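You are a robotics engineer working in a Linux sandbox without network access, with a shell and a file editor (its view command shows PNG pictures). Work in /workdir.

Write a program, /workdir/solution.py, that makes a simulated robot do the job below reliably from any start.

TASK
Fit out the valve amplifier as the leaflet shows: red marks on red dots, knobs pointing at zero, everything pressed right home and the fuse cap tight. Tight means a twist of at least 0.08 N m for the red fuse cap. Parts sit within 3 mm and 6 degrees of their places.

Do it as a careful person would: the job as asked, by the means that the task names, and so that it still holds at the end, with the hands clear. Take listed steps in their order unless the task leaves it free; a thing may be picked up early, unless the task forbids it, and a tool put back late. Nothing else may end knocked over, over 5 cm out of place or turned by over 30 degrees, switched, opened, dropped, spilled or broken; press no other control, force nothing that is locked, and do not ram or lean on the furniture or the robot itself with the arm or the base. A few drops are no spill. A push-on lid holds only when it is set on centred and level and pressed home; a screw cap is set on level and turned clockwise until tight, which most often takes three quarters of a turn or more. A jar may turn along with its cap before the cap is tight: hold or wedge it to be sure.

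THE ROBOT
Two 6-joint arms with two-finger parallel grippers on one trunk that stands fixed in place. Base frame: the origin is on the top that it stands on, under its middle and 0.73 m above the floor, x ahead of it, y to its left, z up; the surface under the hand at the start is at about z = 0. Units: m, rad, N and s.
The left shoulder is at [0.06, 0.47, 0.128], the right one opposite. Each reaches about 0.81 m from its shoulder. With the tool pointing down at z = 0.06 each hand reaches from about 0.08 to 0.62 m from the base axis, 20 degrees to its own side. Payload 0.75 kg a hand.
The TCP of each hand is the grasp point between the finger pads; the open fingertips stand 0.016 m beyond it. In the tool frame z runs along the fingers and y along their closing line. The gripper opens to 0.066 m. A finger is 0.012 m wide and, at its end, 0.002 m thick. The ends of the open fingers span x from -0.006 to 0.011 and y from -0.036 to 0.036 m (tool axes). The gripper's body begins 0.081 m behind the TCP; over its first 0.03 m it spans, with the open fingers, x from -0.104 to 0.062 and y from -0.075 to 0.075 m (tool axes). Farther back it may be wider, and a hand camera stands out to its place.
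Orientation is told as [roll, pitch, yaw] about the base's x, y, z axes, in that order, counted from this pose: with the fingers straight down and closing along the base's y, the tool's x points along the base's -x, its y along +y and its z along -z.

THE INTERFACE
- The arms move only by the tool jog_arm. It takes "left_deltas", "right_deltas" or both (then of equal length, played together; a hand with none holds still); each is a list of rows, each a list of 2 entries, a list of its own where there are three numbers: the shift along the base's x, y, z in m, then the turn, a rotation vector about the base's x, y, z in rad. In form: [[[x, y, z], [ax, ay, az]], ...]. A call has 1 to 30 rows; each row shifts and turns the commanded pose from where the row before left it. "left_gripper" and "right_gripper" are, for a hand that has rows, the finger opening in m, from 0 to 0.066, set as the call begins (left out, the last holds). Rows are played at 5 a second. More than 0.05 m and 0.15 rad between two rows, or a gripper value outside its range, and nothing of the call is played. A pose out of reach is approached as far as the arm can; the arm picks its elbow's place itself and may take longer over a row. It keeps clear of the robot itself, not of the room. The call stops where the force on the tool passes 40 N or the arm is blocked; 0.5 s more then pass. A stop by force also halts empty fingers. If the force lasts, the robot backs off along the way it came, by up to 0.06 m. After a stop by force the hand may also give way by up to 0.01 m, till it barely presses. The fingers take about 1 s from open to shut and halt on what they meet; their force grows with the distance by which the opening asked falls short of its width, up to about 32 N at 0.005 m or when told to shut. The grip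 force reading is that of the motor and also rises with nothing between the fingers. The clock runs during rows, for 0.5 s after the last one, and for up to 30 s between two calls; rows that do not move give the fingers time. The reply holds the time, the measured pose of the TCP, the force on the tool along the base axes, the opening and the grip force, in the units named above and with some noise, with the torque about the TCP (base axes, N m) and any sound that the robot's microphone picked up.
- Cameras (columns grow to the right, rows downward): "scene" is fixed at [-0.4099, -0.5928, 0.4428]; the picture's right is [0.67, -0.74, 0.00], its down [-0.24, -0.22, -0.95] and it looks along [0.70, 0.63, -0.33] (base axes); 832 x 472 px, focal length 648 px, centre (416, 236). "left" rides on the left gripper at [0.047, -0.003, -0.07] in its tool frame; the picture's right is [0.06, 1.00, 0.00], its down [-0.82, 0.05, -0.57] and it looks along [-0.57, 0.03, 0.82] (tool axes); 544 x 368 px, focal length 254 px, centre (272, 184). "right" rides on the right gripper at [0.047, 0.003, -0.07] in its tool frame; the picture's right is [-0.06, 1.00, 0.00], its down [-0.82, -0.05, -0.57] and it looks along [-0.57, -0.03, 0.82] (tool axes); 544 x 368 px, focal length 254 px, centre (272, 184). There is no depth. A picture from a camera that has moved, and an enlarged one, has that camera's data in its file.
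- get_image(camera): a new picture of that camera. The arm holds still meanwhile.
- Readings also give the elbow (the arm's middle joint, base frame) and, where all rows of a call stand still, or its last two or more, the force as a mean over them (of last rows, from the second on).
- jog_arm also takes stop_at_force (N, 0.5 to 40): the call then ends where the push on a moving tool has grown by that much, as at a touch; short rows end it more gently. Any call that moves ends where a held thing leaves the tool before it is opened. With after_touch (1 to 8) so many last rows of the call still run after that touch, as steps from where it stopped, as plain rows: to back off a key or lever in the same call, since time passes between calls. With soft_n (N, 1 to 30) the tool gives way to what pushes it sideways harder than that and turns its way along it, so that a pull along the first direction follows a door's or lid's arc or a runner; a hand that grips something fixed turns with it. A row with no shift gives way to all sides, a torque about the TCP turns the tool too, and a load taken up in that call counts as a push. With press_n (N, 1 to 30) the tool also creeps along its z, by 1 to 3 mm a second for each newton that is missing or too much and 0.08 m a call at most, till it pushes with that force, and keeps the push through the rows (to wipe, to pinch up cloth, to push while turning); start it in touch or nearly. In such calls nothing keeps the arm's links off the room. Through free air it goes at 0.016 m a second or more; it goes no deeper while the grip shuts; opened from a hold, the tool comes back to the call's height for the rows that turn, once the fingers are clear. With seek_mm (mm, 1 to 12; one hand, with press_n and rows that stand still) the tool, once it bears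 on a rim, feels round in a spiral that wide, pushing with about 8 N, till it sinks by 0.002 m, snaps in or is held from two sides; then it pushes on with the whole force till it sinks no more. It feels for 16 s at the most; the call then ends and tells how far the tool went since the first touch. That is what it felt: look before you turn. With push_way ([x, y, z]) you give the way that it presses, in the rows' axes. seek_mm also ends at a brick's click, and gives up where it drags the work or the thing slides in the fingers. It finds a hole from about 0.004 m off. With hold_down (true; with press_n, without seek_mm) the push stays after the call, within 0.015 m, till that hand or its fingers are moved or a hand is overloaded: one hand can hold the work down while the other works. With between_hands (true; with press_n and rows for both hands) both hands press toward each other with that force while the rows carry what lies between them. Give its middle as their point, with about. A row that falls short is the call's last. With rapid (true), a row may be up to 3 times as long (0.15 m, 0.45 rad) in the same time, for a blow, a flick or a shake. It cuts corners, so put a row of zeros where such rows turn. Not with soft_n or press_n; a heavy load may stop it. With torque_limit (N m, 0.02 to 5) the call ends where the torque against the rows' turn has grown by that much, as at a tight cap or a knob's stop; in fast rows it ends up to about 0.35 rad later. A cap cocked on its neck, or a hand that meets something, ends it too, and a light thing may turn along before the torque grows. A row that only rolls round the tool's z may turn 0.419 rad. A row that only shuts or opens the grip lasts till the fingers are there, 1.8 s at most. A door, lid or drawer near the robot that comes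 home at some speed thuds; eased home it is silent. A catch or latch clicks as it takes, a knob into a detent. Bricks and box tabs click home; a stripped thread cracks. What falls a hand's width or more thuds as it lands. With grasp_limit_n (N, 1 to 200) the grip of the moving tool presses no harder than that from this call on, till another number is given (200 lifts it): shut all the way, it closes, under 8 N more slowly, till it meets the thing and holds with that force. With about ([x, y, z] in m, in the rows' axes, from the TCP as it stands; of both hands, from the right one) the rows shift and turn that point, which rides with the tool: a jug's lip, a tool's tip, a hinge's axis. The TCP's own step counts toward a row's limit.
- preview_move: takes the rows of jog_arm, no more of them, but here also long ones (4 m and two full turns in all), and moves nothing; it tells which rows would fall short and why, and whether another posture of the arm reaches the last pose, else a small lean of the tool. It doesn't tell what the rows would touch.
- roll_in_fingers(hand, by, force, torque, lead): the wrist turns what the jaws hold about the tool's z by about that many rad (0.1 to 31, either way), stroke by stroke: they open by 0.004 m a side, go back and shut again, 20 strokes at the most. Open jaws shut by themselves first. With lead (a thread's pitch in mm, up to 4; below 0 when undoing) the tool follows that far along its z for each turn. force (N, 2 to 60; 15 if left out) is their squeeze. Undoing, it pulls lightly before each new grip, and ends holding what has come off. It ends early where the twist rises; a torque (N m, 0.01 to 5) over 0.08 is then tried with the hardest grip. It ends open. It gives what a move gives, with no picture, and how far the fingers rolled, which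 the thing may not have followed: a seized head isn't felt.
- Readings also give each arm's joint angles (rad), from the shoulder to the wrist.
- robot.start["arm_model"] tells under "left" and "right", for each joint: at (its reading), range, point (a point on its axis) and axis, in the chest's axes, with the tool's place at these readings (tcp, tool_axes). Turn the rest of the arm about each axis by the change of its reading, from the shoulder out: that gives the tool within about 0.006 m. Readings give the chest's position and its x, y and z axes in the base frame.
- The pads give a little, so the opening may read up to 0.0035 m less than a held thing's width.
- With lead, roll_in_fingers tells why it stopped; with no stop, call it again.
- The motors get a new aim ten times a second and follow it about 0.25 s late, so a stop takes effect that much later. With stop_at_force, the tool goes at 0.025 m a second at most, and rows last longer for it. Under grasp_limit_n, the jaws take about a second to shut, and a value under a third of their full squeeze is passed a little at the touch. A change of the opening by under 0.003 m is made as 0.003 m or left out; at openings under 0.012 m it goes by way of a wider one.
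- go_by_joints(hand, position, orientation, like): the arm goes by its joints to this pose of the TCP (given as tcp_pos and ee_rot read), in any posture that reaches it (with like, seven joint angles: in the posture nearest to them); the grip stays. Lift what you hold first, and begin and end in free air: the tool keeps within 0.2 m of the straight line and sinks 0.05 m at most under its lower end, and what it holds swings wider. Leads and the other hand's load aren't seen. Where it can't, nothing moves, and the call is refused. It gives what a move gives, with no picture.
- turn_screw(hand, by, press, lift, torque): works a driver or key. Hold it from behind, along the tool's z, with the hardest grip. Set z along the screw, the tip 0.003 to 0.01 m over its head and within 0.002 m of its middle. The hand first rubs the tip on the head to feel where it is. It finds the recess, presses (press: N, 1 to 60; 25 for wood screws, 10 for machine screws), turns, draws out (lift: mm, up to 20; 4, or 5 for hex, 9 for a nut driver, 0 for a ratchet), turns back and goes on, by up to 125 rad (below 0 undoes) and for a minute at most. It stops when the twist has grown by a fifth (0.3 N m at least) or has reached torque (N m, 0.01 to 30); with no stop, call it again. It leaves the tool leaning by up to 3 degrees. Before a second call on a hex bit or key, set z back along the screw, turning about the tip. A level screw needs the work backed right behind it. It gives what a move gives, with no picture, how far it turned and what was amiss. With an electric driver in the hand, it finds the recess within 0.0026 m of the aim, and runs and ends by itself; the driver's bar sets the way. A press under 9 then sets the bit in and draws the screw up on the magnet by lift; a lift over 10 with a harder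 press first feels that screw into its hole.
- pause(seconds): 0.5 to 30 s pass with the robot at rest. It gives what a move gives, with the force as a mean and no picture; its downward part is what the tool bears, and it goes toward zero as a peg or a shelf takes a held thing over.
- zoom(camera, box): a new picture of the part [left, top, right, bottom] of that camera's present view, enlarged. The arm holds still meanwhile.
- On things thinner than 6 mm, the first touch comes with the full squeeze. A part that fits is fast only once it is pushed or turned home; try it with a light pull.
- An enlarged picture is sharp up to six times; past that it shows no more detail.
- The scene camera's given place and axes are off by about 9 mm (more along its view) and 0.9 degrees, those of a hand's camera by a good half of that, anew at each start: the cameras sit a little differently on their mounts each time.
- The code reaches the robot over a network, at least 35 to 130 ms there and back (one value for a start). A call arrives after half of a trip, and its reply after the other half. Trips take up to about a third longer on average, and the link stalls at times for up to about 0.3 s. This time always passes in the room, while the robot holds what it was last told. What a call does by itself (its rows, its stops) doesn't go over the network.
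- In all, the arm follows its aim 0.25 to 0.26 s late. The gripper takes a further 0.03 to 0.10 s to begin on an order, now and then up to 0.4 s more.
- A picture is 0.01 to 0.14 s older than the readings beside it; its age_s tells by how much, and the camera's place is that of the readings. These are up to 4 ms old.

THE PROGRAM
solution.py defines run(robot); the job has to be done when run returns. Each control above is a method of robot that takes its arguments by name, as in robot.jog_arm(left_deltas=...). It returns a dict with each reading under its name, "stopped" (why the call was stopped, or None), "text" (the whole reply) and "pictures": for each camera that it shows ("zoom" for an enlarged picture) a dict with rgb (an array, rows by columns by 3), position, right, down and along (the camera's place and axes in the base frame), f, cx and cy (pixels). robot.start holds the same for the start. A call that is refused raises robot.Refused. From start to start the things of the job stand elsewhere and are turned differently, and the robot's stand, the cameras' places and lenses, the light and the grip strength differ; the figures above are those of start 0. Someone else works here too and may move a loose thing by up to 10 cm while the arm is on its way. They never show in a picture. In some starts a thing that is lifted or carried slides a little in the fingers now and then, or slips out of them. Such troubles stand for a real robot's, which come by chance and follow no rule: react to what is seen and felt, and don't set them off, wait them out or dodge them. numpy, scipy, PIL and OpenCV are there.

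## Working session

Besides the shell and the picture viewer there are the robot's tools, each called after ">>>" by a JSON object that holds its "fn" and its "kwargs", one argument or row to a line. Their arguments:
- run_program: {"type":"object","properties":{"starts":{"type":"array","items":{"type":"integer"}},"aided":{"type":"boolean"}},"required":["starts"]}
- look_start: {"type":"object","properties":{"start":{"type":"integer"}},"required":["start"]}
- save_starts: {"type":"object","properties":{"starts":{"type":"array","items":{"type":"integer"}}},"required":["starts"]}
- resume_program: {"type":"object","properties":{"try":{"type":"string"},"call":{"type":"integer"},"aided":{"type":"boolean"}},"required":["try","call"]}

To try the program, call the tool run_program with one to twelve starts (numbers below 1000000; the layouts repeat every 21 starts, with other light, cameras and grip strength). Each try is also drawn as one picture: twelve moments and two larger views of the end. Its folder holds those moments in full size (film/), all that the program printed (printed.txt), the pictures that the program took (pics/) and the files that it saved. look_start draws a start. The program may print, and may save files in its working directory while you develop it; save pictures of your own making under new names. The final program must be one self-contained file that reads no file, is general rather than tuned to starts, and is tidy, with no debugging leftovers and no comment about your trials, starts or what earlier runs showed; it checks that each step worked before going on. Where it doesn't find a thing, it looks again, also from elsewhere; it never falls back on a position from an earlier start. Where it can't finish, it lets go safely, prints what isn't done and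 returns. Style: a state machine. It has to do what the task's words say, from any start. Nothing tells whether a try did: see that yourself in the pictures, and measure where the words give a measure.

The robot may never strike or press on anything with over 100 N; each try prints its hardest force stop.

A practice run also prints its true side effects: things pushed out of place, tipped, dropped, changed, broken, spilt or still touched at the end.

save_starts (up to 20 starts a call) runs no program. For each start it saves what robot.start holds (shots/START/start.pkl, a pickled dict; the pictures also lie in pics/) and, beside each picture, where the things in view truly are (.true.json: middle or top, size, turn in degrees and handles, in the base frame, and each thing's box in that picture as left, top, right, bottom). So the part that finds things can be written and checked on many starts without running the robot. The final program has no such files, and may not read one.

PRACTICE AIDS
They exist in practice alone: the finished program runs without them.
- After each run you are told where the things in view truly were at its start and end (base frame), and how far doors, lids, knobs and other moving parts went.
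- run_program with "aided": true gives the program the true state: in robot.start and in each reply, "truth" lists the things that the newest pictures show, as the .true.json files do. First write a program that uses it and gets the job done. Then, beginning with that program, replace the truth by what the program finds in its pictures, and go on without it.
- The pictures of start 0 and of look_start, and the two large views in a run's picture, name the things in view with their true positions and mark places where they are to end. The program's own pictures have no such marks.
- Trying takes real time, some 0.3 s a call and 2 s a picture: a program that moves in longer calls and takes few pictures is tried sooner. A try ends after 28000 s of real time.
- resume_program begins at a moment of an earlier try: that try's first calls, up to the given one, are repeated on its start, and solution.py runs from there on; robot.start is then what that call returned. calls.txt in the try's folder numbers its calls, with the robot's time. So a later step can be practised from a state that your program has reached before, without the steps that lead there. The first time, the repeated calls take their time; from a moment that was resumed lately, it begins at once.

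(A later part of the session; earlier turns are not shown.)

```bash
cd /workdir && cat src/80_handling.py src/86_screwing.py src/56_fitting.py
```

```text
# ------------------------------------------------------------------------------------------------
# Looking closely, taking and setting down
# ------------------------------------------------------------------------------------------------

def close_look(arm, thing, margin):
    """A picture enlarged round a thing."""
    return arm.look(moved(thing.pose, thing.kind.balls[:, :3]), margin)


def go_and_look(cell, thing, tilts, liking=None):
    """Looks at a thing from close by, with the nearer camera if it can; liking rates the directions to look from."""
    distance = max(0.2, 2.0 * length(np.ptp(thing.kind.shape.corners, axis=0)))
    points = moved(thing.pose, thing.kind.balls[:, :3])
    points = points[points[:, 2] > floor_under(thing)][::max(1, len(points) // 12)]
    nearer = cell.nearest(thing.middle)
    for arm, shares in ((nearer, (1, 1.3)), (nearer, (0.7, 1.7)), (cell.other(nearer), (0.7, 1, 1.3, 1.7))):
        joints, far, tilt, azimuth = vantages(arm, thing.middle, distance * np.array(shares), DEG * np.array(tilts))
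        if len(joints):
            costs = 0.12 * travel(arm.joints, joints) + far - 2 * cell.sees(arm, joints, points, thing).mean(1)
            costs += tilt if liking is None else -liking(-pointing(azimuth, tilt, 0)[:, :3, 2])
            cell.park(cell.other(arm))
            with suppress(NoWay):
                cell.go_to_best(arm, joints, costs)
                return close_look(arm, thing, 0.03)
    raise Setback(f"no camera can get at the {thing.kind.name}")


def locate(cell, thing):
    """Finds the thing's pose from close by, and tells it from its look-alike; returns the view."""
    tilts = (5, 20, 35, 50) if floor_under(thing) < 0 else (25, 35) if thing.kind is FUSE else (45, 55)
    view = go_and_look(cell, thing, tilts)
    radius = min(0.012 + thing.kind.size / 6, 0.028)
    fit = find_near([view], thing.kind, thing.middle, radius)
    for other in cell.loose(LOOK_ALIKES.get(thing.kind))[:1]:
        rival = find_near([view], other.kind, thing.middle, radius)
        trace("rival", score=rival.score)
        if rival.score > max(fit.score + 0.03, GOOD_FIT):
            thing.kind, other.kind, fit = other.kind, thing.kind, rival
    trace("locate", view=view, thing=thing, fit=fit)
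    if fit.score < GOOD_FIT:
        raise cell.refute(thing)
    thing.pose = fit.pose
    return view


def find_mark(cell, thing, view):
    """Finds how a part is turned about its axis, from as many sides as it takes.

    If the mark does not show, it is taken to be on the side that was seen least.
    """
    shape, turns = thing.kind.shape, circle(36)
    facing = place(thing.pose @ turn("z", turns), [0, -1, 0]) - place(thing.pose)
    unseen = np.ones(len(facing))
    for attempt in range(4):
        if attempt:
            view = go_and_look(cell, thing, (20, 35, 50, 60),
                               lambda ways: 4 * (ways @ facing.T > 0.45) @ unseen / unseen.sum())
        body = fit_resting([view], thing, WIDE_REACHES[:3], 4 * MM)
        turned = Thing(thing.kind, best_turn([view], shape, body.pose, floor_under(thing)))
        fit = fit_resting([view], turned, (2 * MM, 1.2 * MM), marks=True)
        trace("mark", view=view, thing=thing, fit=fit)
        thing.turn_known = mark_shown(view, fit, shape)
        if thing.turn_known:
            thing.pose = fit.pose
            return
        unseen *= 1 - 0.9 * np.clip(2 * facing @ unit(place(view.pose) - thing.middle), 0, 1)
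    thing.pose = thing.pose @ turn("z", turns[unseen.argmax()])


def way_in(tool):
    """Tool poses on the way from the stand-off to the given one."""
    return tool @ shift(-UP * np.linspace(STAND_OFF, 0, 5)[:, None])


def last_look(arm, thing):
    """The pose of a thing as the hand that is about to take it sees it."""
    view = close_look(arm, thing, 0.012)
    fit = fit_resting([view], thing, WIDE_REACHES[:3], 4 * MM)
    trace("last look", view=view, thing=thing, fit=fit)
    if fit.score < GOOD_FIT:
        raise Setback(f"the {thing.kind.name} does not show before the fingers")
    return fit.pose


def take(cell, arm, thing, grip):
    """Takes hold of a thing at rest, after a last look from just before it, and lifts it."""
    cell.park(cell.other(arm))
    for _ in range(3):
        stand_off = way_in(thing.pose @ grip.pose)[:1]
        cell.go(arm, arm.reach(stand_off)[0], cell.free_gap(arm, thing, stand_off, grip.gap, WIDE_OPEN))
        expected, thing.pose = thing.pose, last_look(arm, thing)
        if length(place(thing.pose) - place(expected)) < 6 * MM:
            break
    target = thing.pose @ grip.pose
    onward, gap = target[:3, 2], cell.free_gap(arm, thing, way_in(target), grip.gap, grip.width + 0.024)
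    arm.set_gap(gap)
    arm.line(shift(-onward * 0.03) @ target)
    arm.settle(shift(-onward * 0.03) @ target, onward, tolerance=(gap - grip.width) / 6, tries=2)
    arm.line(target, 0.15)
    arm.settle(target, onward, tolerance=1.2 * MM, tries=2)
    arm.set_gap(0.0)
    trace("closed", arm=arm, thing=thing, grip=grip, target=target, gap=gap)
    if not grip.width - 6 * MM < arm.opening < grip.width + 3 * MM:
        arm.set_gap(gap)
        raise Setback(f"the fingers did not close on the {thing.kind.name}")
    arm.held, arm.grip = thing, replace(grip, pose=inverse(thing.pose) @ arm.tool)
    arm.back_off(UP)
    update_hold(arm)


def update_hold(arm):
    """Finds with the hand's own camera how the part sits in the fingers; returns whether it has stayed."""
    thing = arm.carried()
    if arm.has_lost_hold():
        raise Setback(f"the {thing.kind.name} slipped out of the fingers")
    view = close_look(arm, thing, 0.01)
    fit = fit_held([view], thing, arm.grip, (2.5 * MM, 1.5 * MM, MM), slack=0.1)
    slid = fit_held([view], thing, arm.grip, WIDE_REACHES)
    trace("slid", score=slid.score, kept=fit.score)
    if slid.score > fit.score + 0.08:
        fit = slid
    if fit.score < PLAIN_FIT:
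        wide = arm.look()
        swung = search_held(wide, thing, arm.grip)
        stayed = fit_held([wide], Thing(thing.kind, fit.pose), arm.grip, (1.5 * MM, MM), slack=0.1)
        trace("swung", view=wide, thing=thing, fit=swung, stayed=stayed.score)
        if swung.score > stayed.score + 0.12:
            fit = swung
    trace("held", view=view, thing=thing, fit=fit, arm=arm)
    if fit.score < GOOD_FIT:
        return True
    arm.grip.pose = inverse(fit.pose) @ arm.tool
    corners = thing.kind.shape.corners
    return length(moved(fit.pose, corners) - moved(thing.pose, corners)).max() < 8 * MM


def check_hold(arm):
    if not update_hold(arm):
        raise Slid(f"the {arm.held.kind.name} has slid in the fingers")


def let_go(cell, arm):
    """Opens the fingers and draws them back."""
    thing, arm.held = arm.carried(), None
    arm.set_gap(cell.free_gap(arm, thing, arm.tool[None], arm.grip.gap, arm.grip.width + 0.02))
    arm.back_off(-arm.tool[:3, 2])


def set_down(cell, arm, rest):
    """Sets the held part down in a resting pose; one that stops on the rim of a block's hole feels for it."""
    thing, spare = arm.held, 5 * MM
    in_block = upright(rest) and thing.kind in PLUG_INS
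    rest = rest @ shift(-PINS_MIDDLE * in_block)
    cell.park(cell.other(arm))
    cell.go(arm, arm.reach(shift(UP * STAND_OFF) @ rest @ arm.grip.pose))
    check_hold(arm)
    feet = moved(inverse(arm.grip.pose), thing.kind.tips if upright(rest) else [thing.kind.shape.middle])
    above = shift(UP * (in_block * thing.kind.depth + spare)) @ rest @ arm.grip.pose
    arm.line(above, 0.15)
    arm.settle(above, -UP, feet)
    trace("above rest", arm=arm, thing=thing, rest=rest)

    def lower():
        distance = arm.carried().pose[2, 3] - rest[2, 3] + spare
        return arm.push(-UP, distance, feet.mean(0), lambda _: 4.0) - spare

    height = lower()
    if in_block and height > spare:
        arm.seek(-UP, 5)
        height = lower()
    if height > spare or in_block and height < 0.7 * MM - spare:
        arm.back_off(UP)
        raise Missing(VALVE_BLOCK) if in_block else Setback(f"the {thing.kind.name} met something on its way down")
    let_go(cell, arm)
    thing.pose = shift(np.append(place(thing.pose)[:2] - place(rest)[:2], 0)) @ rest
# ------------------------------------------------------------------------------------------------
# Screwing the fuse cap tight: strokes of the wrist round it
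# ------------------------------------------------------------------------------------------------

TIGHT_TWIST = 0.08
MOST_TURN = 8 * np.pi
CAP_GAP, CAP_ON_RIM = 0.032, 4.3 * MM
TWIST_ROW, TWIST_ROWS, SINK_PER_ROW = 0.12, 3, 0.1 * MM


def longest_stroke(cell, arm, cap):
    """The joints for a long clockwise stroke round the cap, with the fingers leaning as little as can be."""
    hold, best = CAP.holds[0], []
    for tilt in DEG * np.array([0, 6, -6, 12, -12, 18, -18, 25, -25]):
        tools = (cap.pose @ shift(UP * (hold.height + 2) * MM) @ pointing(np.arange(4 * np.pi, 0, -TWIST_ROW), tilt, 0)
                 @ shift(-UP * hold.back * MM))
        joints = arm.solve(tools, 0.025)
        free = arm_clearance(arm, np.nan_to_num(joints), cell.furniture(cap), CAP_GAP) > MM
        joined = free[1:] & free[:-1] & (np.abs(np.diff(joints, axis=0)).max(1) < 2 * TWIST_ROW)
        best = max([best, *np.split(joints, np.flatnonzero(~joined) + 1)], key=len)
        if len(best) * TWIST_ROW > 1.8:
            break
    return best


def come_to_cap(cell, cap, height):
    """Puts the fingers round the cap, which stands that high over its home; returns the arm and its stroke."""
    arm = max(cell.arms, key=lambda arm: len(longest_stroke(cell, arm, cap)))
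    cell.park(cell.other(arm))
    for looked in (False, True):
        path = longest_stroke(cell, arm, cap)
        if len(path) <= 2 * TWIST_ROWS:
            raise Setback("no hand can get at the fuse cap")
        if not looked:
            cell.go(arm, arm.reach(shift(UP * 0.04) @ tool_pose(arm.side, path[0])), CAP_GAP + 0.012)
            cap.pose = shift(-UP * height) @ last_look(arm, Thing(CAP, shift(UP * height) @ cap.pose))
    arm.line(tool_pose(arm.side, path[0]), 0.15)
    return arm, path


def grip_cap(arm, tool):
    arm.settle(tool, -UP)
    arm.set_gap(0.0)
    if abs(arm.opening - CAP.holds[0].width * MM) > 4 * MM:
        raise Setback("the fuse cap is not between the fingers")


def seat_cap(cell, cap, height):
    """Takes the cap that has stopped on the holder's rim, and feels with it for the way down."""
    arm, path = come_to_cap(cell, cap, height)
    grip_cap(arm, shift(UP * (height - 3 * MM)) @ tool_pose(arm.side, path[0]))
    arm.seek(-UP, 5)
    arm.set_gap(CAP_GAP)
    arm.back_off(UP)


def read_twist(arm):
    """The twist against a clockwise turn, the wrist's friction included; the mean of some readings."""
    twists = [-arm.reading("moment") @ arm.tool[:3, 2]]
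    for _ in range(2):
        arm.link.call("pause", seconds=0.5)
        twists.append(-arm.reading("moment") @ arm.tool[:3, 2])
    return np.mean(twists)


def stroke(arm, path, easy):
    """Turns the gripped cap along the joint path; returns the rows played, and whether it came tight.

    easy collects the twists of the free turning. The stroke also ends where the hand is pushed aside.
    """
    leads, planned = arm.leads_for(path), place(tool_pose(arm.side, path))
    planned += place(arm.tool) - planned[0]
    aims = shift(-np.outer(np.arange(len(path)), UP * SINK_PER_ROW)) @ arm.aim_for(path, leads)
    for played in range(TWIST_ROWS, len(path), TWIST_ROWS):
        reply = arm.jog(arm.rows_through(aims[played - TWIST_ROWS:played + 1]))
        twist, miss = read_twist(arm), place(arm.tool) - planned[played]
        tight = len(easy) > 1 and twist > np.median(easy) + TIGHT_TWIST
        trace("twist", roll=played * TWIST_ROW, twist=twist, aside=length(miss[:2]) / MM, sunk=-miss[2] / MM, resists=tight)
        if tight or reply["stopped"] or length(miss[:2]) > 4 * MM:
            break
        easy.append(twist)
    arm.lead = leads[played]
    arm.jog([[(UP * max(played * SINK_PER_ROW + miss[2], 0)).tolist(), STILL_ROW[1]]])
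    return played, tight


def screw_tight(cell, cap, height, easy):
    """Screws on the cap that stands on its holder, till it is tight at once under a new grip as well."""
    arm, path = come_to_cap(cell, cap, height)
    was_tight, total = False, 0
    while total * TWIST_ROW < MOST_TURN:
        grip_cap(arm, tool_pose(arm.side, path[0]))
        played, tight = stroke(arm, path, easy)
        arm.set_gap(CAP_GAP)
        if was_tight and tight and played <= 2 * TWIST_ROWS:
            return arm.back_off(UP)
        arm.follow(path[played::-1])
        was_tight, total = tight, total + played
    raise Setback("the fuse cap does not come tight")
# ------------------------------------------------------------------------------------------------
# Fitting a shape's outlines to the edges in pictures
# ------------------------------------------------------------------------------------------------

CLEAR_EDGE = 0.12


@dataclass
class Outline:
    """Points on the outlines of pieces: in the room, in the picture, and their outward normals."""
    points: np.ndarray
    pixels: np.ndarray
    normals: np.ndarray
    owners: np.ndarray


def outline(view, pieces, pose, spacing, hiders=None, floor=-1.0):
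    """The outlines that the view can show of the pieces, but for what lies below the floor."""
    camera = inverse(pose) @ view.pose
    points, normals, owners = [], [], []
    for index, piece in enumerate(pieces):
        ring = cv2.convexHull(view.project(piece.corners, camera).astype(np.float32), returnPoints=False).ravel()
        ring = np.append(ring, ring[0])
        rays = (piece.corners[ring] - place(camera)) @ camera[:3, :3]
        sides = np.cross(rays[1:], rays[:-1])
        run = np.concatenate([[0], np.cumsum(2 * length(sides) / length(rays[1:] + rays[:-1]) + 1e-9)])
        count = max(4, int(run[-1] / spacing))
        marks = (np.arange(count) + 0.5) * run[-1] / count
        side = np.searchsorted(run, marks) - 1
        share = ((marks - run[side]) / (run[side + 1] - run[side]))[:, None]
        points.append(piece.corners[ring[side]] * (1 - share) + piece.corners[ring[side + 1]] * share)
        normals.append(unit(sides[side, :2]))
        owners.append(np.full(count, index))
    points, normals, owners = np.vstack(points), np.vstack(normals), np.concatenate(owners)
    placed = moved(pose, points)
    pixels = view.project(placed)
    seen = view.shows(pixels) & (placed[:, 2] > floor)
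    solid = np.array([piece.make == "solid" for piece in pieces])[owners]
    for piece in pieces if hiders is None else hiders:
        exposed = seen & solid if piece.make == "glass" else seen
        if piece.make != "flat" and exposed.any():
            seen[exposed] = ~piece.hides(place(camera), points[exposed])
    return Outline(placed[seen], pixels[seen], normals[seen], owners[seen])


def contrast(pieces, owners, drops):
    """How well the changes of log colour from inside to outside (n x ... x 3) suit each piece's look."""
    weights = np.float32([LOOKS[piece.look] or (0, 0, 0) for piece in pieces])[owners]
    weights = weights.reshape(len(owners), *[1] * (drops.ndim - 2), 3)
    return np.where(weights.any(-1), (drops * weights).sum(-1), length(drops) * 0.7)


def edge_candidates(view, pieces, line, reach):
    """For each outline point the strongest few edges across it: their distances (m) and strengths."""
    scale = view.focal / np.maximum((line.points - place(view.pose)) @ view.pose[:3, 2], 0.02)
    step = max(0.7, np.median(scale) * reach / 14)
    count = max(int(np.median(scale) * reach / step), 1) + 4
    steps = np.arange(-count, count + 1) * step
    across = line.pixels[:, None] + steps[:, None] * line.normals[:, None]
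    along = line.normals[:, None, ::-1] * [-1, 1] * np.maximum(1, 0.4 * MM * scale)[:, None, None]
    profile = sum(sample(view.logs(step * 0.7), across + k * along) for k in (-1, 0, 1)) / 3
    drops = (profile[:, :-4] + 2 * profile[:, 1:-3] - 2 * profile[:, 3:-1] - profile[:, 4:]) / 3
    response = contrast(pieces, line.owners, drops) * view.shows_well(across[:, 2:-2])
    before, at, after = response[:, :-2], response[:, 1:-1], response[:, 2:]
    strength = np.where((at > before) & (at >= after) & (at > 0), at ** 2 / (at ** 2 + CLEAR_EDGE ** 2), 0)
    offsets = (steps[3:-3] + peak_offset(before, at, after) * step) / scale[:, None]
    best = np.argsort(-strength, 1)[:, :5]
    return np.take_along_axis(offsets, best, 1), np.take_along_axis(strength, best, 1), scale


@dataclass
class Fit:
    """A fitted pose; support tells for each piece what share of its outline lay on edges."""
    pose: np.ndarray
    score: float = 0.0
    support: np.ndarray = None
    amount: np.ndarray = None


def fit_outlines(views, pieces, pose, frame, doubt, reaches, floor=-1.0, start=None):
    """Fits the pieces to the views' edges.

    The pose is what is expected, within doubt (six numbers, in the frame); the search begins at
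    start, or there, and reaches less far in each round.
    """
    x = np.zeros(6) if start is None else numbers(inverse(frame) @ start @ inverse(pose) @ frame)
    weights = np.array([piece.weight for piece in pieces])
    spacing = max(1.2 * MM, length(np.ptp(np.vstack([piece.corners for piece in pieces]), axis=0)) / 60)
    for reach in reaches:
        current = frame @ motion(x)
        rows = []
        for view in views:
            line = outline(view, pieces, current @ inverse(frame) @ pose, spacing, floor=floor)
            if len(line.owners) >= 4:
                offsets, strengths, scale = edge_candidates(view, pieces, line, reach)
                local = moved(inverse(current), line.points)
                nudged = [view.project(moved(frame @ motion(x + 1e-5 * nudge), local)) for nudge in np.eye(6)]
                slopes = np.einsum("knd,nd->nk", nudged - line.pixels, line.normals) / 1e-5 / scale[:, None]
                rows.append((offsets, strengths, slopes, line.owners, np.maximum(0.2 * MM, 0.6 / scale)))
        if not rows:
            return Fit(pose, 0.0, np.zeros(len(pieces)), np.zeros(len(pieces)))
        offsets, strengths, slopes, owners, noise = map(np.concatenate, zip(*rows))
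        change = np.zeros(6)
        for share in np.geomspace(1 / 2, 1 / 6, 8):
            blur = np.maximum(noise, reach * share)
            belief = strengths * np.exp(-0.5 * ((offsets - (slopes @ change)[:, None]) / blur[:, None]) ** 2)
            total = belief.sum(1) + 1e-9
            trust = 0.3 * weights[owners] * total / (total + 0.15) / blur ** 2
            normal = slopes.T @ (slopes * trust[:, None]) + np.diag(1 / np.square(doubt))
            change = np.linalg.solve(normal, slopes.T @ (trust * (belief * offsets).sum(1) / total)
                                     - x / np.square(doubt))
        x = x + change
    misses = (offsets - (slopes @ change)[:, None]) / (1.6 * noise[:, None])
    hits = (strengths * np.exp(-0.5 * misses ** 2)).max(1)
    amount = np.bincount(owners, minlength=len(pieces)) * spacing
    support = np.bincount(owners, hits, len(pieces)) * spacing / (amount + 1e-9)
    score = (support * amount) @ weights / (amount @ weights)
    return Fit(frame @ motion(x) @ inverse(frame) @ pose, score, support, amount)


def scan_outline(view, pieces, poses, shifts, cell, hiders=None, floor=-1.0, spacing=None):
    """How strongly edges support each pose moved by each shift: poses by shifts, in metres of outline."""
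    weights = np.array([piece.weight for piece in pieces])
    spacing = spacing or 1.5 * cell
    scale = view.focal / length(place(poses[0]) - place(view.pose))
    step = max(1.0, 0.7 * cell * scale)
    logs = view.logs(0.6 * step)
    scores = np.zeros((len(poses), len(shifts)))
    for index, pose in enumerate(poses):
        line = outline(view, pieces, pose, spacing, hiders, floor)
        if len(line.owners):
            pixels = view.project(line.points[:, None] + shifts)
            normals = step * line.normals[:, None]
            drop = contrast(pieces, line.owners, sample(logs, pixels - normals) - sample(logs, pixels + normals))
            gain = drop * np.abs(drop) / (drop ** 2 + CLEAR_EDGE ** 2) * view.shows_well(pixels)
            scores[index] = spacing * weights[line.owners] @ (np.maximum(gain, -0.3) - 0.15)
    return scores


def best_turn(views, shape, pose, floor=-1.0, turns=circle(72)):
    """The pose turned about its own z so that the marks fit best."""
    poses = pose @ turn("z", turns)
    scores = sum(scan_outline(view, shape.marks, poses, np.zeros((1, 3)), 0.8 * MM, shape.pieces, floor)[:, 0]
                 for view in views)
    return poses[scores.argmax()]
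```

```bash
cd /workdir && cat src/58_things.py src/60_looking.py src/62_examining.py
```

```text
# ------------------------------------------------------------------------------------------------
# The kinds of things, how they rest and how they are held
# ------------------------------------------------------------------------------------------------

@dataclass
class Stance:
    """A way to rest: the pose over the point of the table under the middle, and the turns that look unlike.

    Below the floor the thing is hidden in a block. The odds are less than one for a rare stance.
    """
    pose: np.ndarray
    turns: np.ndarray
    floor: float
    odds: float


def stance(shape, leaning=0.0, turns=(0.0,), lowest=0.0, floor=-1.0, odds=1.0):
    pose = turn("x", leaning * DEG) @ shift(-shape.middle * UP)
    return Stance(shift(UP * (lowest - moved(pose, shape.corners)[:, 2].min())) @ pose, np.array(turns), floor, odds)


@dataclass
class Hold:
    """A grip across the z axis, in mm: its height, how far the TCP stands back, the thing's width.

    The fingertips stay above the lowest height.
    """
    height: float
    back: float
    width: float
    azimuth: float = 0.0
    cost: float = 0.0
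    lowest: float = -99.0


@dataclass(eq=False)
class Kind:
    """A kind of thing.

    spot: the look and the radius of the patch by which it is noticed from afar
    depth: the way from its first touch at its place till it is home
    stop: the height over home at which the hand's push ends; below zero for a part that snaps in
    push: the most force that it gets on that way
    headroom: how far over its place it is brought first
    side_view: how far from its axis the holding hand's camera has to be to see it well
    swing: how far it may swing between the pads from one look to the next
    sides: from how many sides round its z axis it can be gripped in the same way
    """
    name: str
    shape: Shape
    solids: list
    stances: list
    spot: tuple
    holds: list = field(default_factory=list)
    depth: float = 0.0
    stop: float = -3 * MM
    push: float = 0.0
    headroom: float = 0.03
    side_view: float = 1e-6
    swing: float = 0.1
    sides: int = 24

    @cached_property
    def balls(self):
        return np.vstack([solid.balls() for solid in self.solids])

    @cached_property
    def tips(self):
        """The lowest points of a part, which meet its place first."""
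        corners = self.shape.corners
        return corners[corners[:, 2] < corners[:, 2].min() + 0.1 * MM]

    @cached_property
    def size(self):
        return length(np.ptp(self.shape.corners, axis=0))


def plug_in(name, shape, radius, top, leaning, look, holds):
    stances = [stance(shape, lowest=BLOCK_TOP - 16 * MM, floor=BLOCK_TOP - 0.5 * MM), stance(shape, leaning, circle(36))]
    holds = [Hold(height, back, width, cost=cost + (back / 13) ** 2 / 2, lowest=lowest)
             for height, width, cost, lowest in holds for back in (0, 6, 10)]
    return Kind(name, shape, [cylinder(radius, 0, top), cylinder(0.011, -0.016, 0)], stances, (look, 0.02), holds,
                depth=16 * MM, push=29.0, side_view=0.06)


def knob(name, shape, radius):
    holds = [Hold(height, back, 2 * radius, cost=cost, lowest=3)
             for height, back, cost in ((12, 8, 0.0), (13, 10, 0.2), (15, 11, 0.5))]
    return Kind(name, shape, [cylinder(radius * MM, 0, 0.019)], [stance(shape)], ("bright", radius * MM), holds,
                depth=10 * MM, push=29.0, swing=0.05)


SMALL_VALVE = plug_in("small valve", SMALL_VALVE_SHAPE, 0.015, 0.073, 91, "dark",
                      [(40, 28, 0, 22), (53, 28, 0.2, 22), (61, 28, 1.5, 22)])
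LARGE_VALVE = plug_in("large valve", LARGE_VALVE_SHAPE, 0.0194, 0.091, 86, "dark", [(54, 38.8, 0, 22), (10, 30.6, 2, -99)])
CAPACITOR = plug_in("capacitor", CAPACITOR_SHAPE, 0.0168, 0.062, 90, "blue", [(33, 33.6, 0, 12), (46, 33.6, 0.2, 12)])
FUSE = Kind("fuse", FUSE_SHAPE, [cylinder(3.2 * MM, 0, 0.032)],
            [stance(FUSE_SHAPE, lowest=5 * MM, floor=FUSE_BLOCK_TOP), stance(FUSE_SHAPE, 90, circle(36)[:18], odds=0.5)],
            ("bright", 0.005), [Hold(27, 11, 6.3)], depth=22 * MM, stop=9 * MM, push=5.0, side_view=0.08)
CAP = Kind("fuse cap", CAP_SHAPE, [cylinder(0.011, 0, 0.022)], [stance(CAP_SHAPE)], ("red", 0.011),
           [Hold(14, 6, 21.6)], depth=6 * MM, stop=MM, push=5.0, swing=0.02)
LARGE_KNOB, SMALL_KNOB = knob("large knob", LARGE_KNOB_SHAPE, 15.8), knob("small knob", SMALL_KNOB_SHAPE, 10.8)
GUARD = Kind("guard", GUARD_SHAPE, [box([-0.081, -0.032, -0.011], [0.081, 0.032, 0.1065]),
                                    box([-0.024, -0.006, 0.1065], [0.024, 0.006, 0.132])],
             [stance(GUARD_SHAPE, 0, circle(48)[:24]), stance(GUARD_SHAPE, 90, circle(48))], ("dark", 0.05),
             [Hold(125, 4, 12), Hold(125, 5, 48, 90 * DEG, cost=0.5)], depth=11 * MM, push=31.0, headroom=0.1, sides=2)
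VALVE_BLOCK = Kind("valve block", VALVE_BLOCK_SHAPE, [box([-0.062, -0.062, 0], [0.062, 0.062, BLOCK_TOP])],
                   [stance(VALVE_BLOCK_SHAPE, 0, circle(48)[:12])], ("wood", 0.06))
FUSE_BLOCK = Kind("fuse block", FUSE_BLOCK_SHAPE, [box([-0.02, -0.02, 0], [0.02, 0.02, FUSE_BLOCK_TOP])],
                  [stance(FUSE_BLOCK_SHAPE, 0, circle(32)[:8])], ("wood", 0.02))
LEAFLET = Kind("leaflet", LEAFLET_SHAPE,
               [box([-0.215, -0.1, -0.01], [0.215, 0.1, 0.012]),
                box([-0.215, 0, -0.2], [0.215, 0.332, 0.005]).at(shift([0, -0.096, 0]) @ turn("x", 54 * DEG))],
               [stance(LEAFLET_SHAPE, 0, DEG * np.arange(-110, -69, 2.0), 2 * MM)], ("bright", 0.1))
CAMERA_ON_TOOL = np.array([0.047, 0.0, -0.07])
FINGERTIP = MM * np.array([[-4, 0, 16], [9, 0, 16]])
PLUG_INS = SMALL_VALVE, LARGE_VALVE, CAPACITOR
LOOK_ALIKES = {SMALL_VALVE: LARGE_VALVE, LARGE_VALVE: SMALL_VALVE, SMALL_KNOB: LARGE_KNOB, LARGE_KNOB: SMALL_KNOB}


def holes_for(kind, things):
    """The mouths of the blocks' holes in which a kind of part can stand."""
    block, holes = (FUSE_BLOCK, [UP * FUSE_BLOCK_TOP]) if kind is FUSE else (VALVE_BLOCK, BLOCK_HOLES)
    return [hole for thing in things if thing.kind is block for hole in moved(flattened(thing.pose), holes)]


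@dataclass(eq=False)
class Thing:
    """A thing in the room. It has a home, in the chassis frame, once it is fitted."""
    kind: Kind
    pose: np.ndarray
    home: np.ndarray = None
    turn_known: bool = True

    @property
    def middle(self):
        return place(self.pose, self.kind.shape.middle)

    @property
    def solids(self):
        return [solid.at(self.pose) for solid in self.kind.solids]

    @property
    def bodies(self):
        """The corners of each piece that can hide something."""
        return [moved(self.pose, piece.corners) for piece in self.kind.shape.body]


@dataclass
class Step:
    """A part and its place in the chassis frame; the turns are those that will do there."""
    kind: Kind
    home: np.ndarray
    turns: np.ndarray = field(default_factory=lambda: np.zeros(1))

    @property
    def homes(self):
        return self.home @ turn("z", self.turns)


STEPS = [Step(SMALL_VALVE, shift([*VALVE_SOCKETS[0], SOCKET_TOP])),
         Step(SMALL_VALVE, shift([*VALVE_SOCKETS[1], SOCKET_TOP])),
         Step(LARGE_VALVE, shift([*VALVE_SOCKETS[2], SOCKET_TOP])),
         Step(CAPACITOR, shift([*CAPACITOR_SOCKET, SOCKET_TOP])),
         Step(FUSE, shift([*FUSE_HOLDER, PLATE - 11 * MM]), circle(24)),
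         Step(CAP, shift([*FUSE_HOLDER, PLATE + 5 * MM]), circle(24)),
         Step(LARGE_KNOB, shift([*SHAFTS[0], PLATE + 2 * MM])),
         Step(SMALL_KNOB, shift([*SHAFTS[1], PLATE + 2 * MM])),
         Step(GUARD, shift([*JACKS.mean(0), PLATE + MM]), circle(2))]


@dataclass
class Grip:
    """The tool's pose in a thing's frame, the open fingers' least gap, the thing's width, and its place along the pads."""
    pose: np.ndarray
    gap: float
    cost: float
    width: float = 0.0
    back: float = 0.0


def grips_at(kind, hold):
    """The grips of a hold that keep the hand clear of the part.

    A grip costs more if it leans, or if the hand's camera would see the part only from its end.
    """
    tilt, gap = DEG * np.arange(-135, 136, 7.5), hold.width * MM + 0.009
    poses = shift(UP * hold.height * MM) @ pointing(hold.azimuth, tilt, 0) @ shift(-UP * hold.back * MM)
    costs = hold.cost + 0.6 * (tilt / (45 * DEG)) ** 2
    costs += 4 * np.maximum(1 - length(place(poses, CAMERA_ON_TOOL)[:, :2]) / kind.side_view, 0).clip(max=0.5)
    room = clearance(*placed_balls(poses, gripper_balls(gap + 0.008)), kind.solids)
    good = (room > 2 * MM) & (moved(poses, FINGERTIP)[..., 2].min(1) > hold.lowest * MM)
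    return [Grip(pose, gap, cost, hold.width * MM, hold.back * MM) for pose, cost in zip(poses[good], costs[good])]


def rim_grips():
    """Grips on the edge of the guard's roof, by which it can be turned round while it lies on its side."""
    along, tilt, roll = grid([-0.03, 0, 0.03], DEG * np.arange(-45, 46, 15), circle(2))
    edges = shift(np.outer(along, [1, 0, 0]) + MM * np.array([0, 28, 105.5])) @ turn("x", -90 * DEG)
    costs = 2 + 30 * np.abs(along) + 0.6 * (tilt / (45 * DEG)) ** 2
    return [Grip(pose, 0.013, cost, 2 * MM, 8 * MM)
            for pose, cost in zip(edges @ pointing(0, tilt, roll) @ shift(-UP * 8 * MM), costs)]


@cache
def grips_for(kind):
    """All grips on a kind of part: those from one side, then the same from each other side."""
    grips = [grip for hold in kind.holds for grip in grips_at(kind, hold)] + (rim_grips() if kind is GUARD else [])
    return [replace(grip, pose=side @ grip.pose) for side in turn("z", circle(kind.sides)) for grip in grips]


def presses_for(kind):
    """The poses in which the fingertips, nearly shut, bear on the top of a part."""
    azimuth, tilt, roll = grid(circle(8), DEG * np.array([0, 10, 20, 30]), circle(12))
    poses = shift(UP * kind.shape.corners[:, 2].max()) @ pointing(azimuth, tilt, roll) @ shift(-FINGERTIP.mean(0))
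    return [Grip(pose, 4 * MM, (angle / (15 * DEG)) ** 2) for pose, angle in zip(poses, tilt)]
# ------------------------------------------------------------------------------------------------
# Where to look from, and finding out how the arms and cameras truly sit
# ------------------------------------------------------------------------------------------------

# Things are looked at this far above the picture's middle, where the fingers are not in the way.
SIGHT_LINE = turn("x", 23 * DEG)


def vantages(arm, target, distances, tilts, azimuths=circle(12), rolls=circle(12)):
    """Postures in reach that look at the target, with the distance, tilt and azimuth of each."""
    distance, tilt, azimuth, roll = grid(distances, tilts, azimuths, rolls)
    cameras = (shift(target) @ pointing(azimuth, tilt, roll) @ shift(-distance[:, None] * UP)
               @ inverse(SIGHT_LINE))
    joints = arm.solve(cameras @ inverse(arm.mount), margin=0.06)
    good = np.isfinite(joints[:, 0])
    return joints[good], distance[good], tilt[good], azimuth[good]


def in_sight(arm, joints, points):
    """For each posture, which points show in the picture beside the open fingers."""
    local = moved(inverse(tool_pose(arm.side, joints) @ arm.mount), points)
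    across, down = np.moveaxis(local[..., :2] / np.maximum(local[..., 2:], 1e-3), -1, 0)
    inside = (np.abs(across) < 0.98) & (np.abs(down) < 0.67)
    return inside & ((down < -0.24) | (np.abs(across - 0.04) < 0.26 + 0.3 * np.maximum(down, 0)))


def calibrate(arms, sightings, chassis):
    """Fits the joints' offsets and the cameras' mounts to sightings of the chassis.

    A sighting is a view and the camera's pose in the chassis frame. The chassis lies flat on the
    table and stays put from one sighting to the next, but for a jump when someone moves it.
    Returns how far each sighting disagrees, in mm.
    """
    mounts = [arm.given_mount for arm in arms]
    owners = np.array([arms.index(view.arm) for view, _ in sightings])
    motors = np.array([view.motors for view, _ in sightings])
    seen = inverse(np.array([camera for _, camera in sightings])) @ shift(UP * PLATE)
    level = shift(UP * PLATE)
    weights = np.array([1, 1, 1, 0.25, 0.25, 0.25]) / MM
    spread = np.tile([0.05, 0.02, 0.02, 0.06, 0.04, 0.06, 0.004, 0.004, 0.008, 0.012, 0.012, 0.012], len(arms))

    def plates(x):
        poses = np.empty_like(seen)
        for index, (arm, own) in enumerate(zip(arms, x.reshape(-1, 12))):
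            mine = owners == index
            poses[mine] = tool_pose(arm.side, motors[mine] + own[:6]) @ mounts[index] @ motion(own[6:]) @ seen[mine]
        return inverse(chassis @ level) @ poses

    def misses(x, scale):
        errors = numbers(plates(x)) * weights
        groups = [errors[:, 2:5]] + [(errors[step:] - errors[:-step])[:, [0, 1, 5]] / 2 for step in (1, 2, 3)]
        softened = [group / (1 + (group ** 2).sum(1, keepdims=True) / scale ** 2) ** 0.45 for group in groups]
        return np.concatenate([group.ravel() / 0.4 for group in softened] + [x / spread])

    x = np.zeros(12 * len(arms))
    for scale in (30, 8, 3, 1.5):
        x = least_squares(misses, x, x_scale=spread, args=(scale,), method="lm").x
    for arm, mount, own in zip(arms, mounts, x.reshape(-1, 12)):
        arm.offsets, arm.mount = own[:6], mount @ motion(own[6:])
    return length((numbers(plates(x)) * weights)[:, 2:5])
# ------------------------------------------------------------------------------------------------
# Fitting things at rest and things in a hand
# ------------------------------------------------------------------------------------------------

FAINT_FIT, GOOD_FIT, FAIR_FIT, PLAIN_FIT = 0.18, 0.3, 0.35, 0.5
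WIDE_REACHES = 5 * MM, 3 * MM, 1.5 * MM, MM


def floor_under(thing):
    """The height below which a thing that stands in a block is hidden."""
    return thing.kind.stances[0].floor if upright(thing.pose) else -1.0


def fit_resting(views, thing, reaches, slack=0.01, marks=False):
    """Fits a thing that rests as before, up to about the slack from where it was."""
    shape = thing.kind.shape
    if upright(thing.pose):
        frame, tumble = on_table(*thing.middle[:2], heading(thing.pose), thing.middle[2]), (0.01, 0.01)
    else:
        frame = on_table(*thing.middle[:2], np.arctan2(thing.pose[1, 2], thing.pose[0, 2]), thing.middle[2])
        tumble = (0.15 if marks else 0.005, 0.015)
    spin = 0.2 if marks or not upright(thing.pose) or len(thing.kind.stances[0].turns) > 1 else 1e-4
    return fit_outlines(views, shape.pieces if marks else shape.body, thing.pose, frame,
                        [slack, slack, 1.2 * MM, *tumble, spin], reaches, floor_under(thing))


def find_near(views, kind, point, radius, stances=None, cell=2 * MM):
    """The best fit of a thing of that kind, resting in any way, within the radius of the point."""
    steps = np.arange(-round(radius / cell), round(radius / cell) + 1) * cell
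    shifts = plane(steps, steps, 0.0).reshape(-1, 3)
    fits = []
    for rest in stances or kind.stances:
        poses = on_table(point[0], point[1], rest.turns) @ rest.pose
        scores = sum(scan_outline(view, kind.shape.body, poses, shifts, cell, floor=rest.floor,
                                  spacing=max(1.5 * cell, kind.size / 30)) for view in views)
        best_pose, best_shift = np.unravel_index(scores.argmax(), scores.shape)
        guess = Thing(kind, shift(shifts[best_shift]) @ poses[best_pose])
        fits.append((fit_resting(views, guess, (2.5 * cell, 3 * MM, 1.5 * MM)), rest.odds))
    return max(fits, key=lambda entry: entry[0].score * entry[1])[0]


def find_holder(view, expected, radius):
    """The fit of the fuse holder on the plate, within the radius of the expected pose."""
    steps = np.arange(-radius, radius + MM / 2, MM)
    shifts = plane(steps, steps, 0.0).reshape(-1, 3) @ expected[:3, :3].T
    start = shift(shifts[scan_outline(view, HOLDER_SHAPE.body, expected[None], shifts, MM).argmax()]) @ expected
    return fit_outlines([view], HOLDER_SHAPE.body, expected, expected, [radius, radius, 0.7 * MM, 1e-4, 1e-4, 1e-4],
                        (2 * MM, 1.2 * MM), start=start)


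def mark_shown(view, fit, shape):
    """Whether the fit found the mark that tells a part's turn: by its edges, or as redder than beside it."""
    index = len(shape.body)
    line = shape.marks[0].corners.mean(0) + np.outer(np.linspace(-4, 4, 9), UP * MM)
    colours = sample(view.logs(0.7), view.project(moved(fit.pose @ turn("z", np.array([0, -0.35, 0.35])), line)))
    on, *beside = np.median(colours[..., 0] - colours[..., 1], 1)
    return fit.amount[index] > 0.012 and (fit.support[index] > 0.5 or on - min(beside) > 0.3)


def pivot(thing, grip):
    """The frame between the pads that hold a part: y across them and z along the part."""
    frame = thing.pose @ grip.pose @ shift(UP * grip.back)
    frame[:3, 0] = unit(np.cross(frame[:3, 1], thing.pose[:3, 2] - 1e-3 * frame[:3, 2]))
    frame[:3, 2] = np.cross(frame[:3, 0], frame[:3, 1])
    return frame


def likely_errors(kind):
    """Poses in a part's frame to begin fits from, where its edges could be taken for each other."""
    if kind is FUSE:
        return shift(np.outer([0, -5, 5], UP * MM))
    return turn("z", DEG * np.array([0, -7, 7] if kind.shape.marks else [0]))


def best_fit(fits):
    return max(fits, key=lambda fit: fit.score)


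def fit_held(views, thing, grip, reaches, slack=1.0, floor=-1.0, starts=(np.eye(4),)):
    """Fits a part that the fingers hold; it can slide and swing between the pads, and roll a little."""
    roll = 0.15 if thing.kind.shape.marks else 0.015
    doubt = [4 * MM * slack, 1.5 * MM, 5 * MM * slack, 0.015, thing.kind.swing * slack, roll]
    return best_fit(fit_outlines(views, thing.kind.shape.pieces, thing.pose, pivot(thing, grip), doubt, reaches, floor,
                                 thing.pose @ start) for start in starts)


def search_held(view, thing, grip):
    """Fits a part that may have slid or swung far between the pads."""
    frame, cell = pivot(thing, grip), 2 * MM
    poses = frame @ turn("y", DEG * np.arange(-120, 121, 6)) @ inverse(frame) @ thing.pose
    along, aside = grid(np.arange(-9, 10) * cell, np.arange(-9, 10) * cell)
    shifts = np.outer(along, frame[:3, 2]) + np.outer(aside, frame[:3, 0])
    scores = scan_outline(view, thing.kind.shape.body, poses, shifts, cell, spacing=thing.kind.size / 30)
    best_pose, best_shift = np.unravel_index(scores.argmax(), scores.shape)
    guess = Thing(thing.kind, shift(shifts[best_shift]) @ poses[best_pose])
    return fit_held([view], guess, replace(grip, pose=inverse(guess.pose) @ view.tool), WIDE_REACHES)
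```

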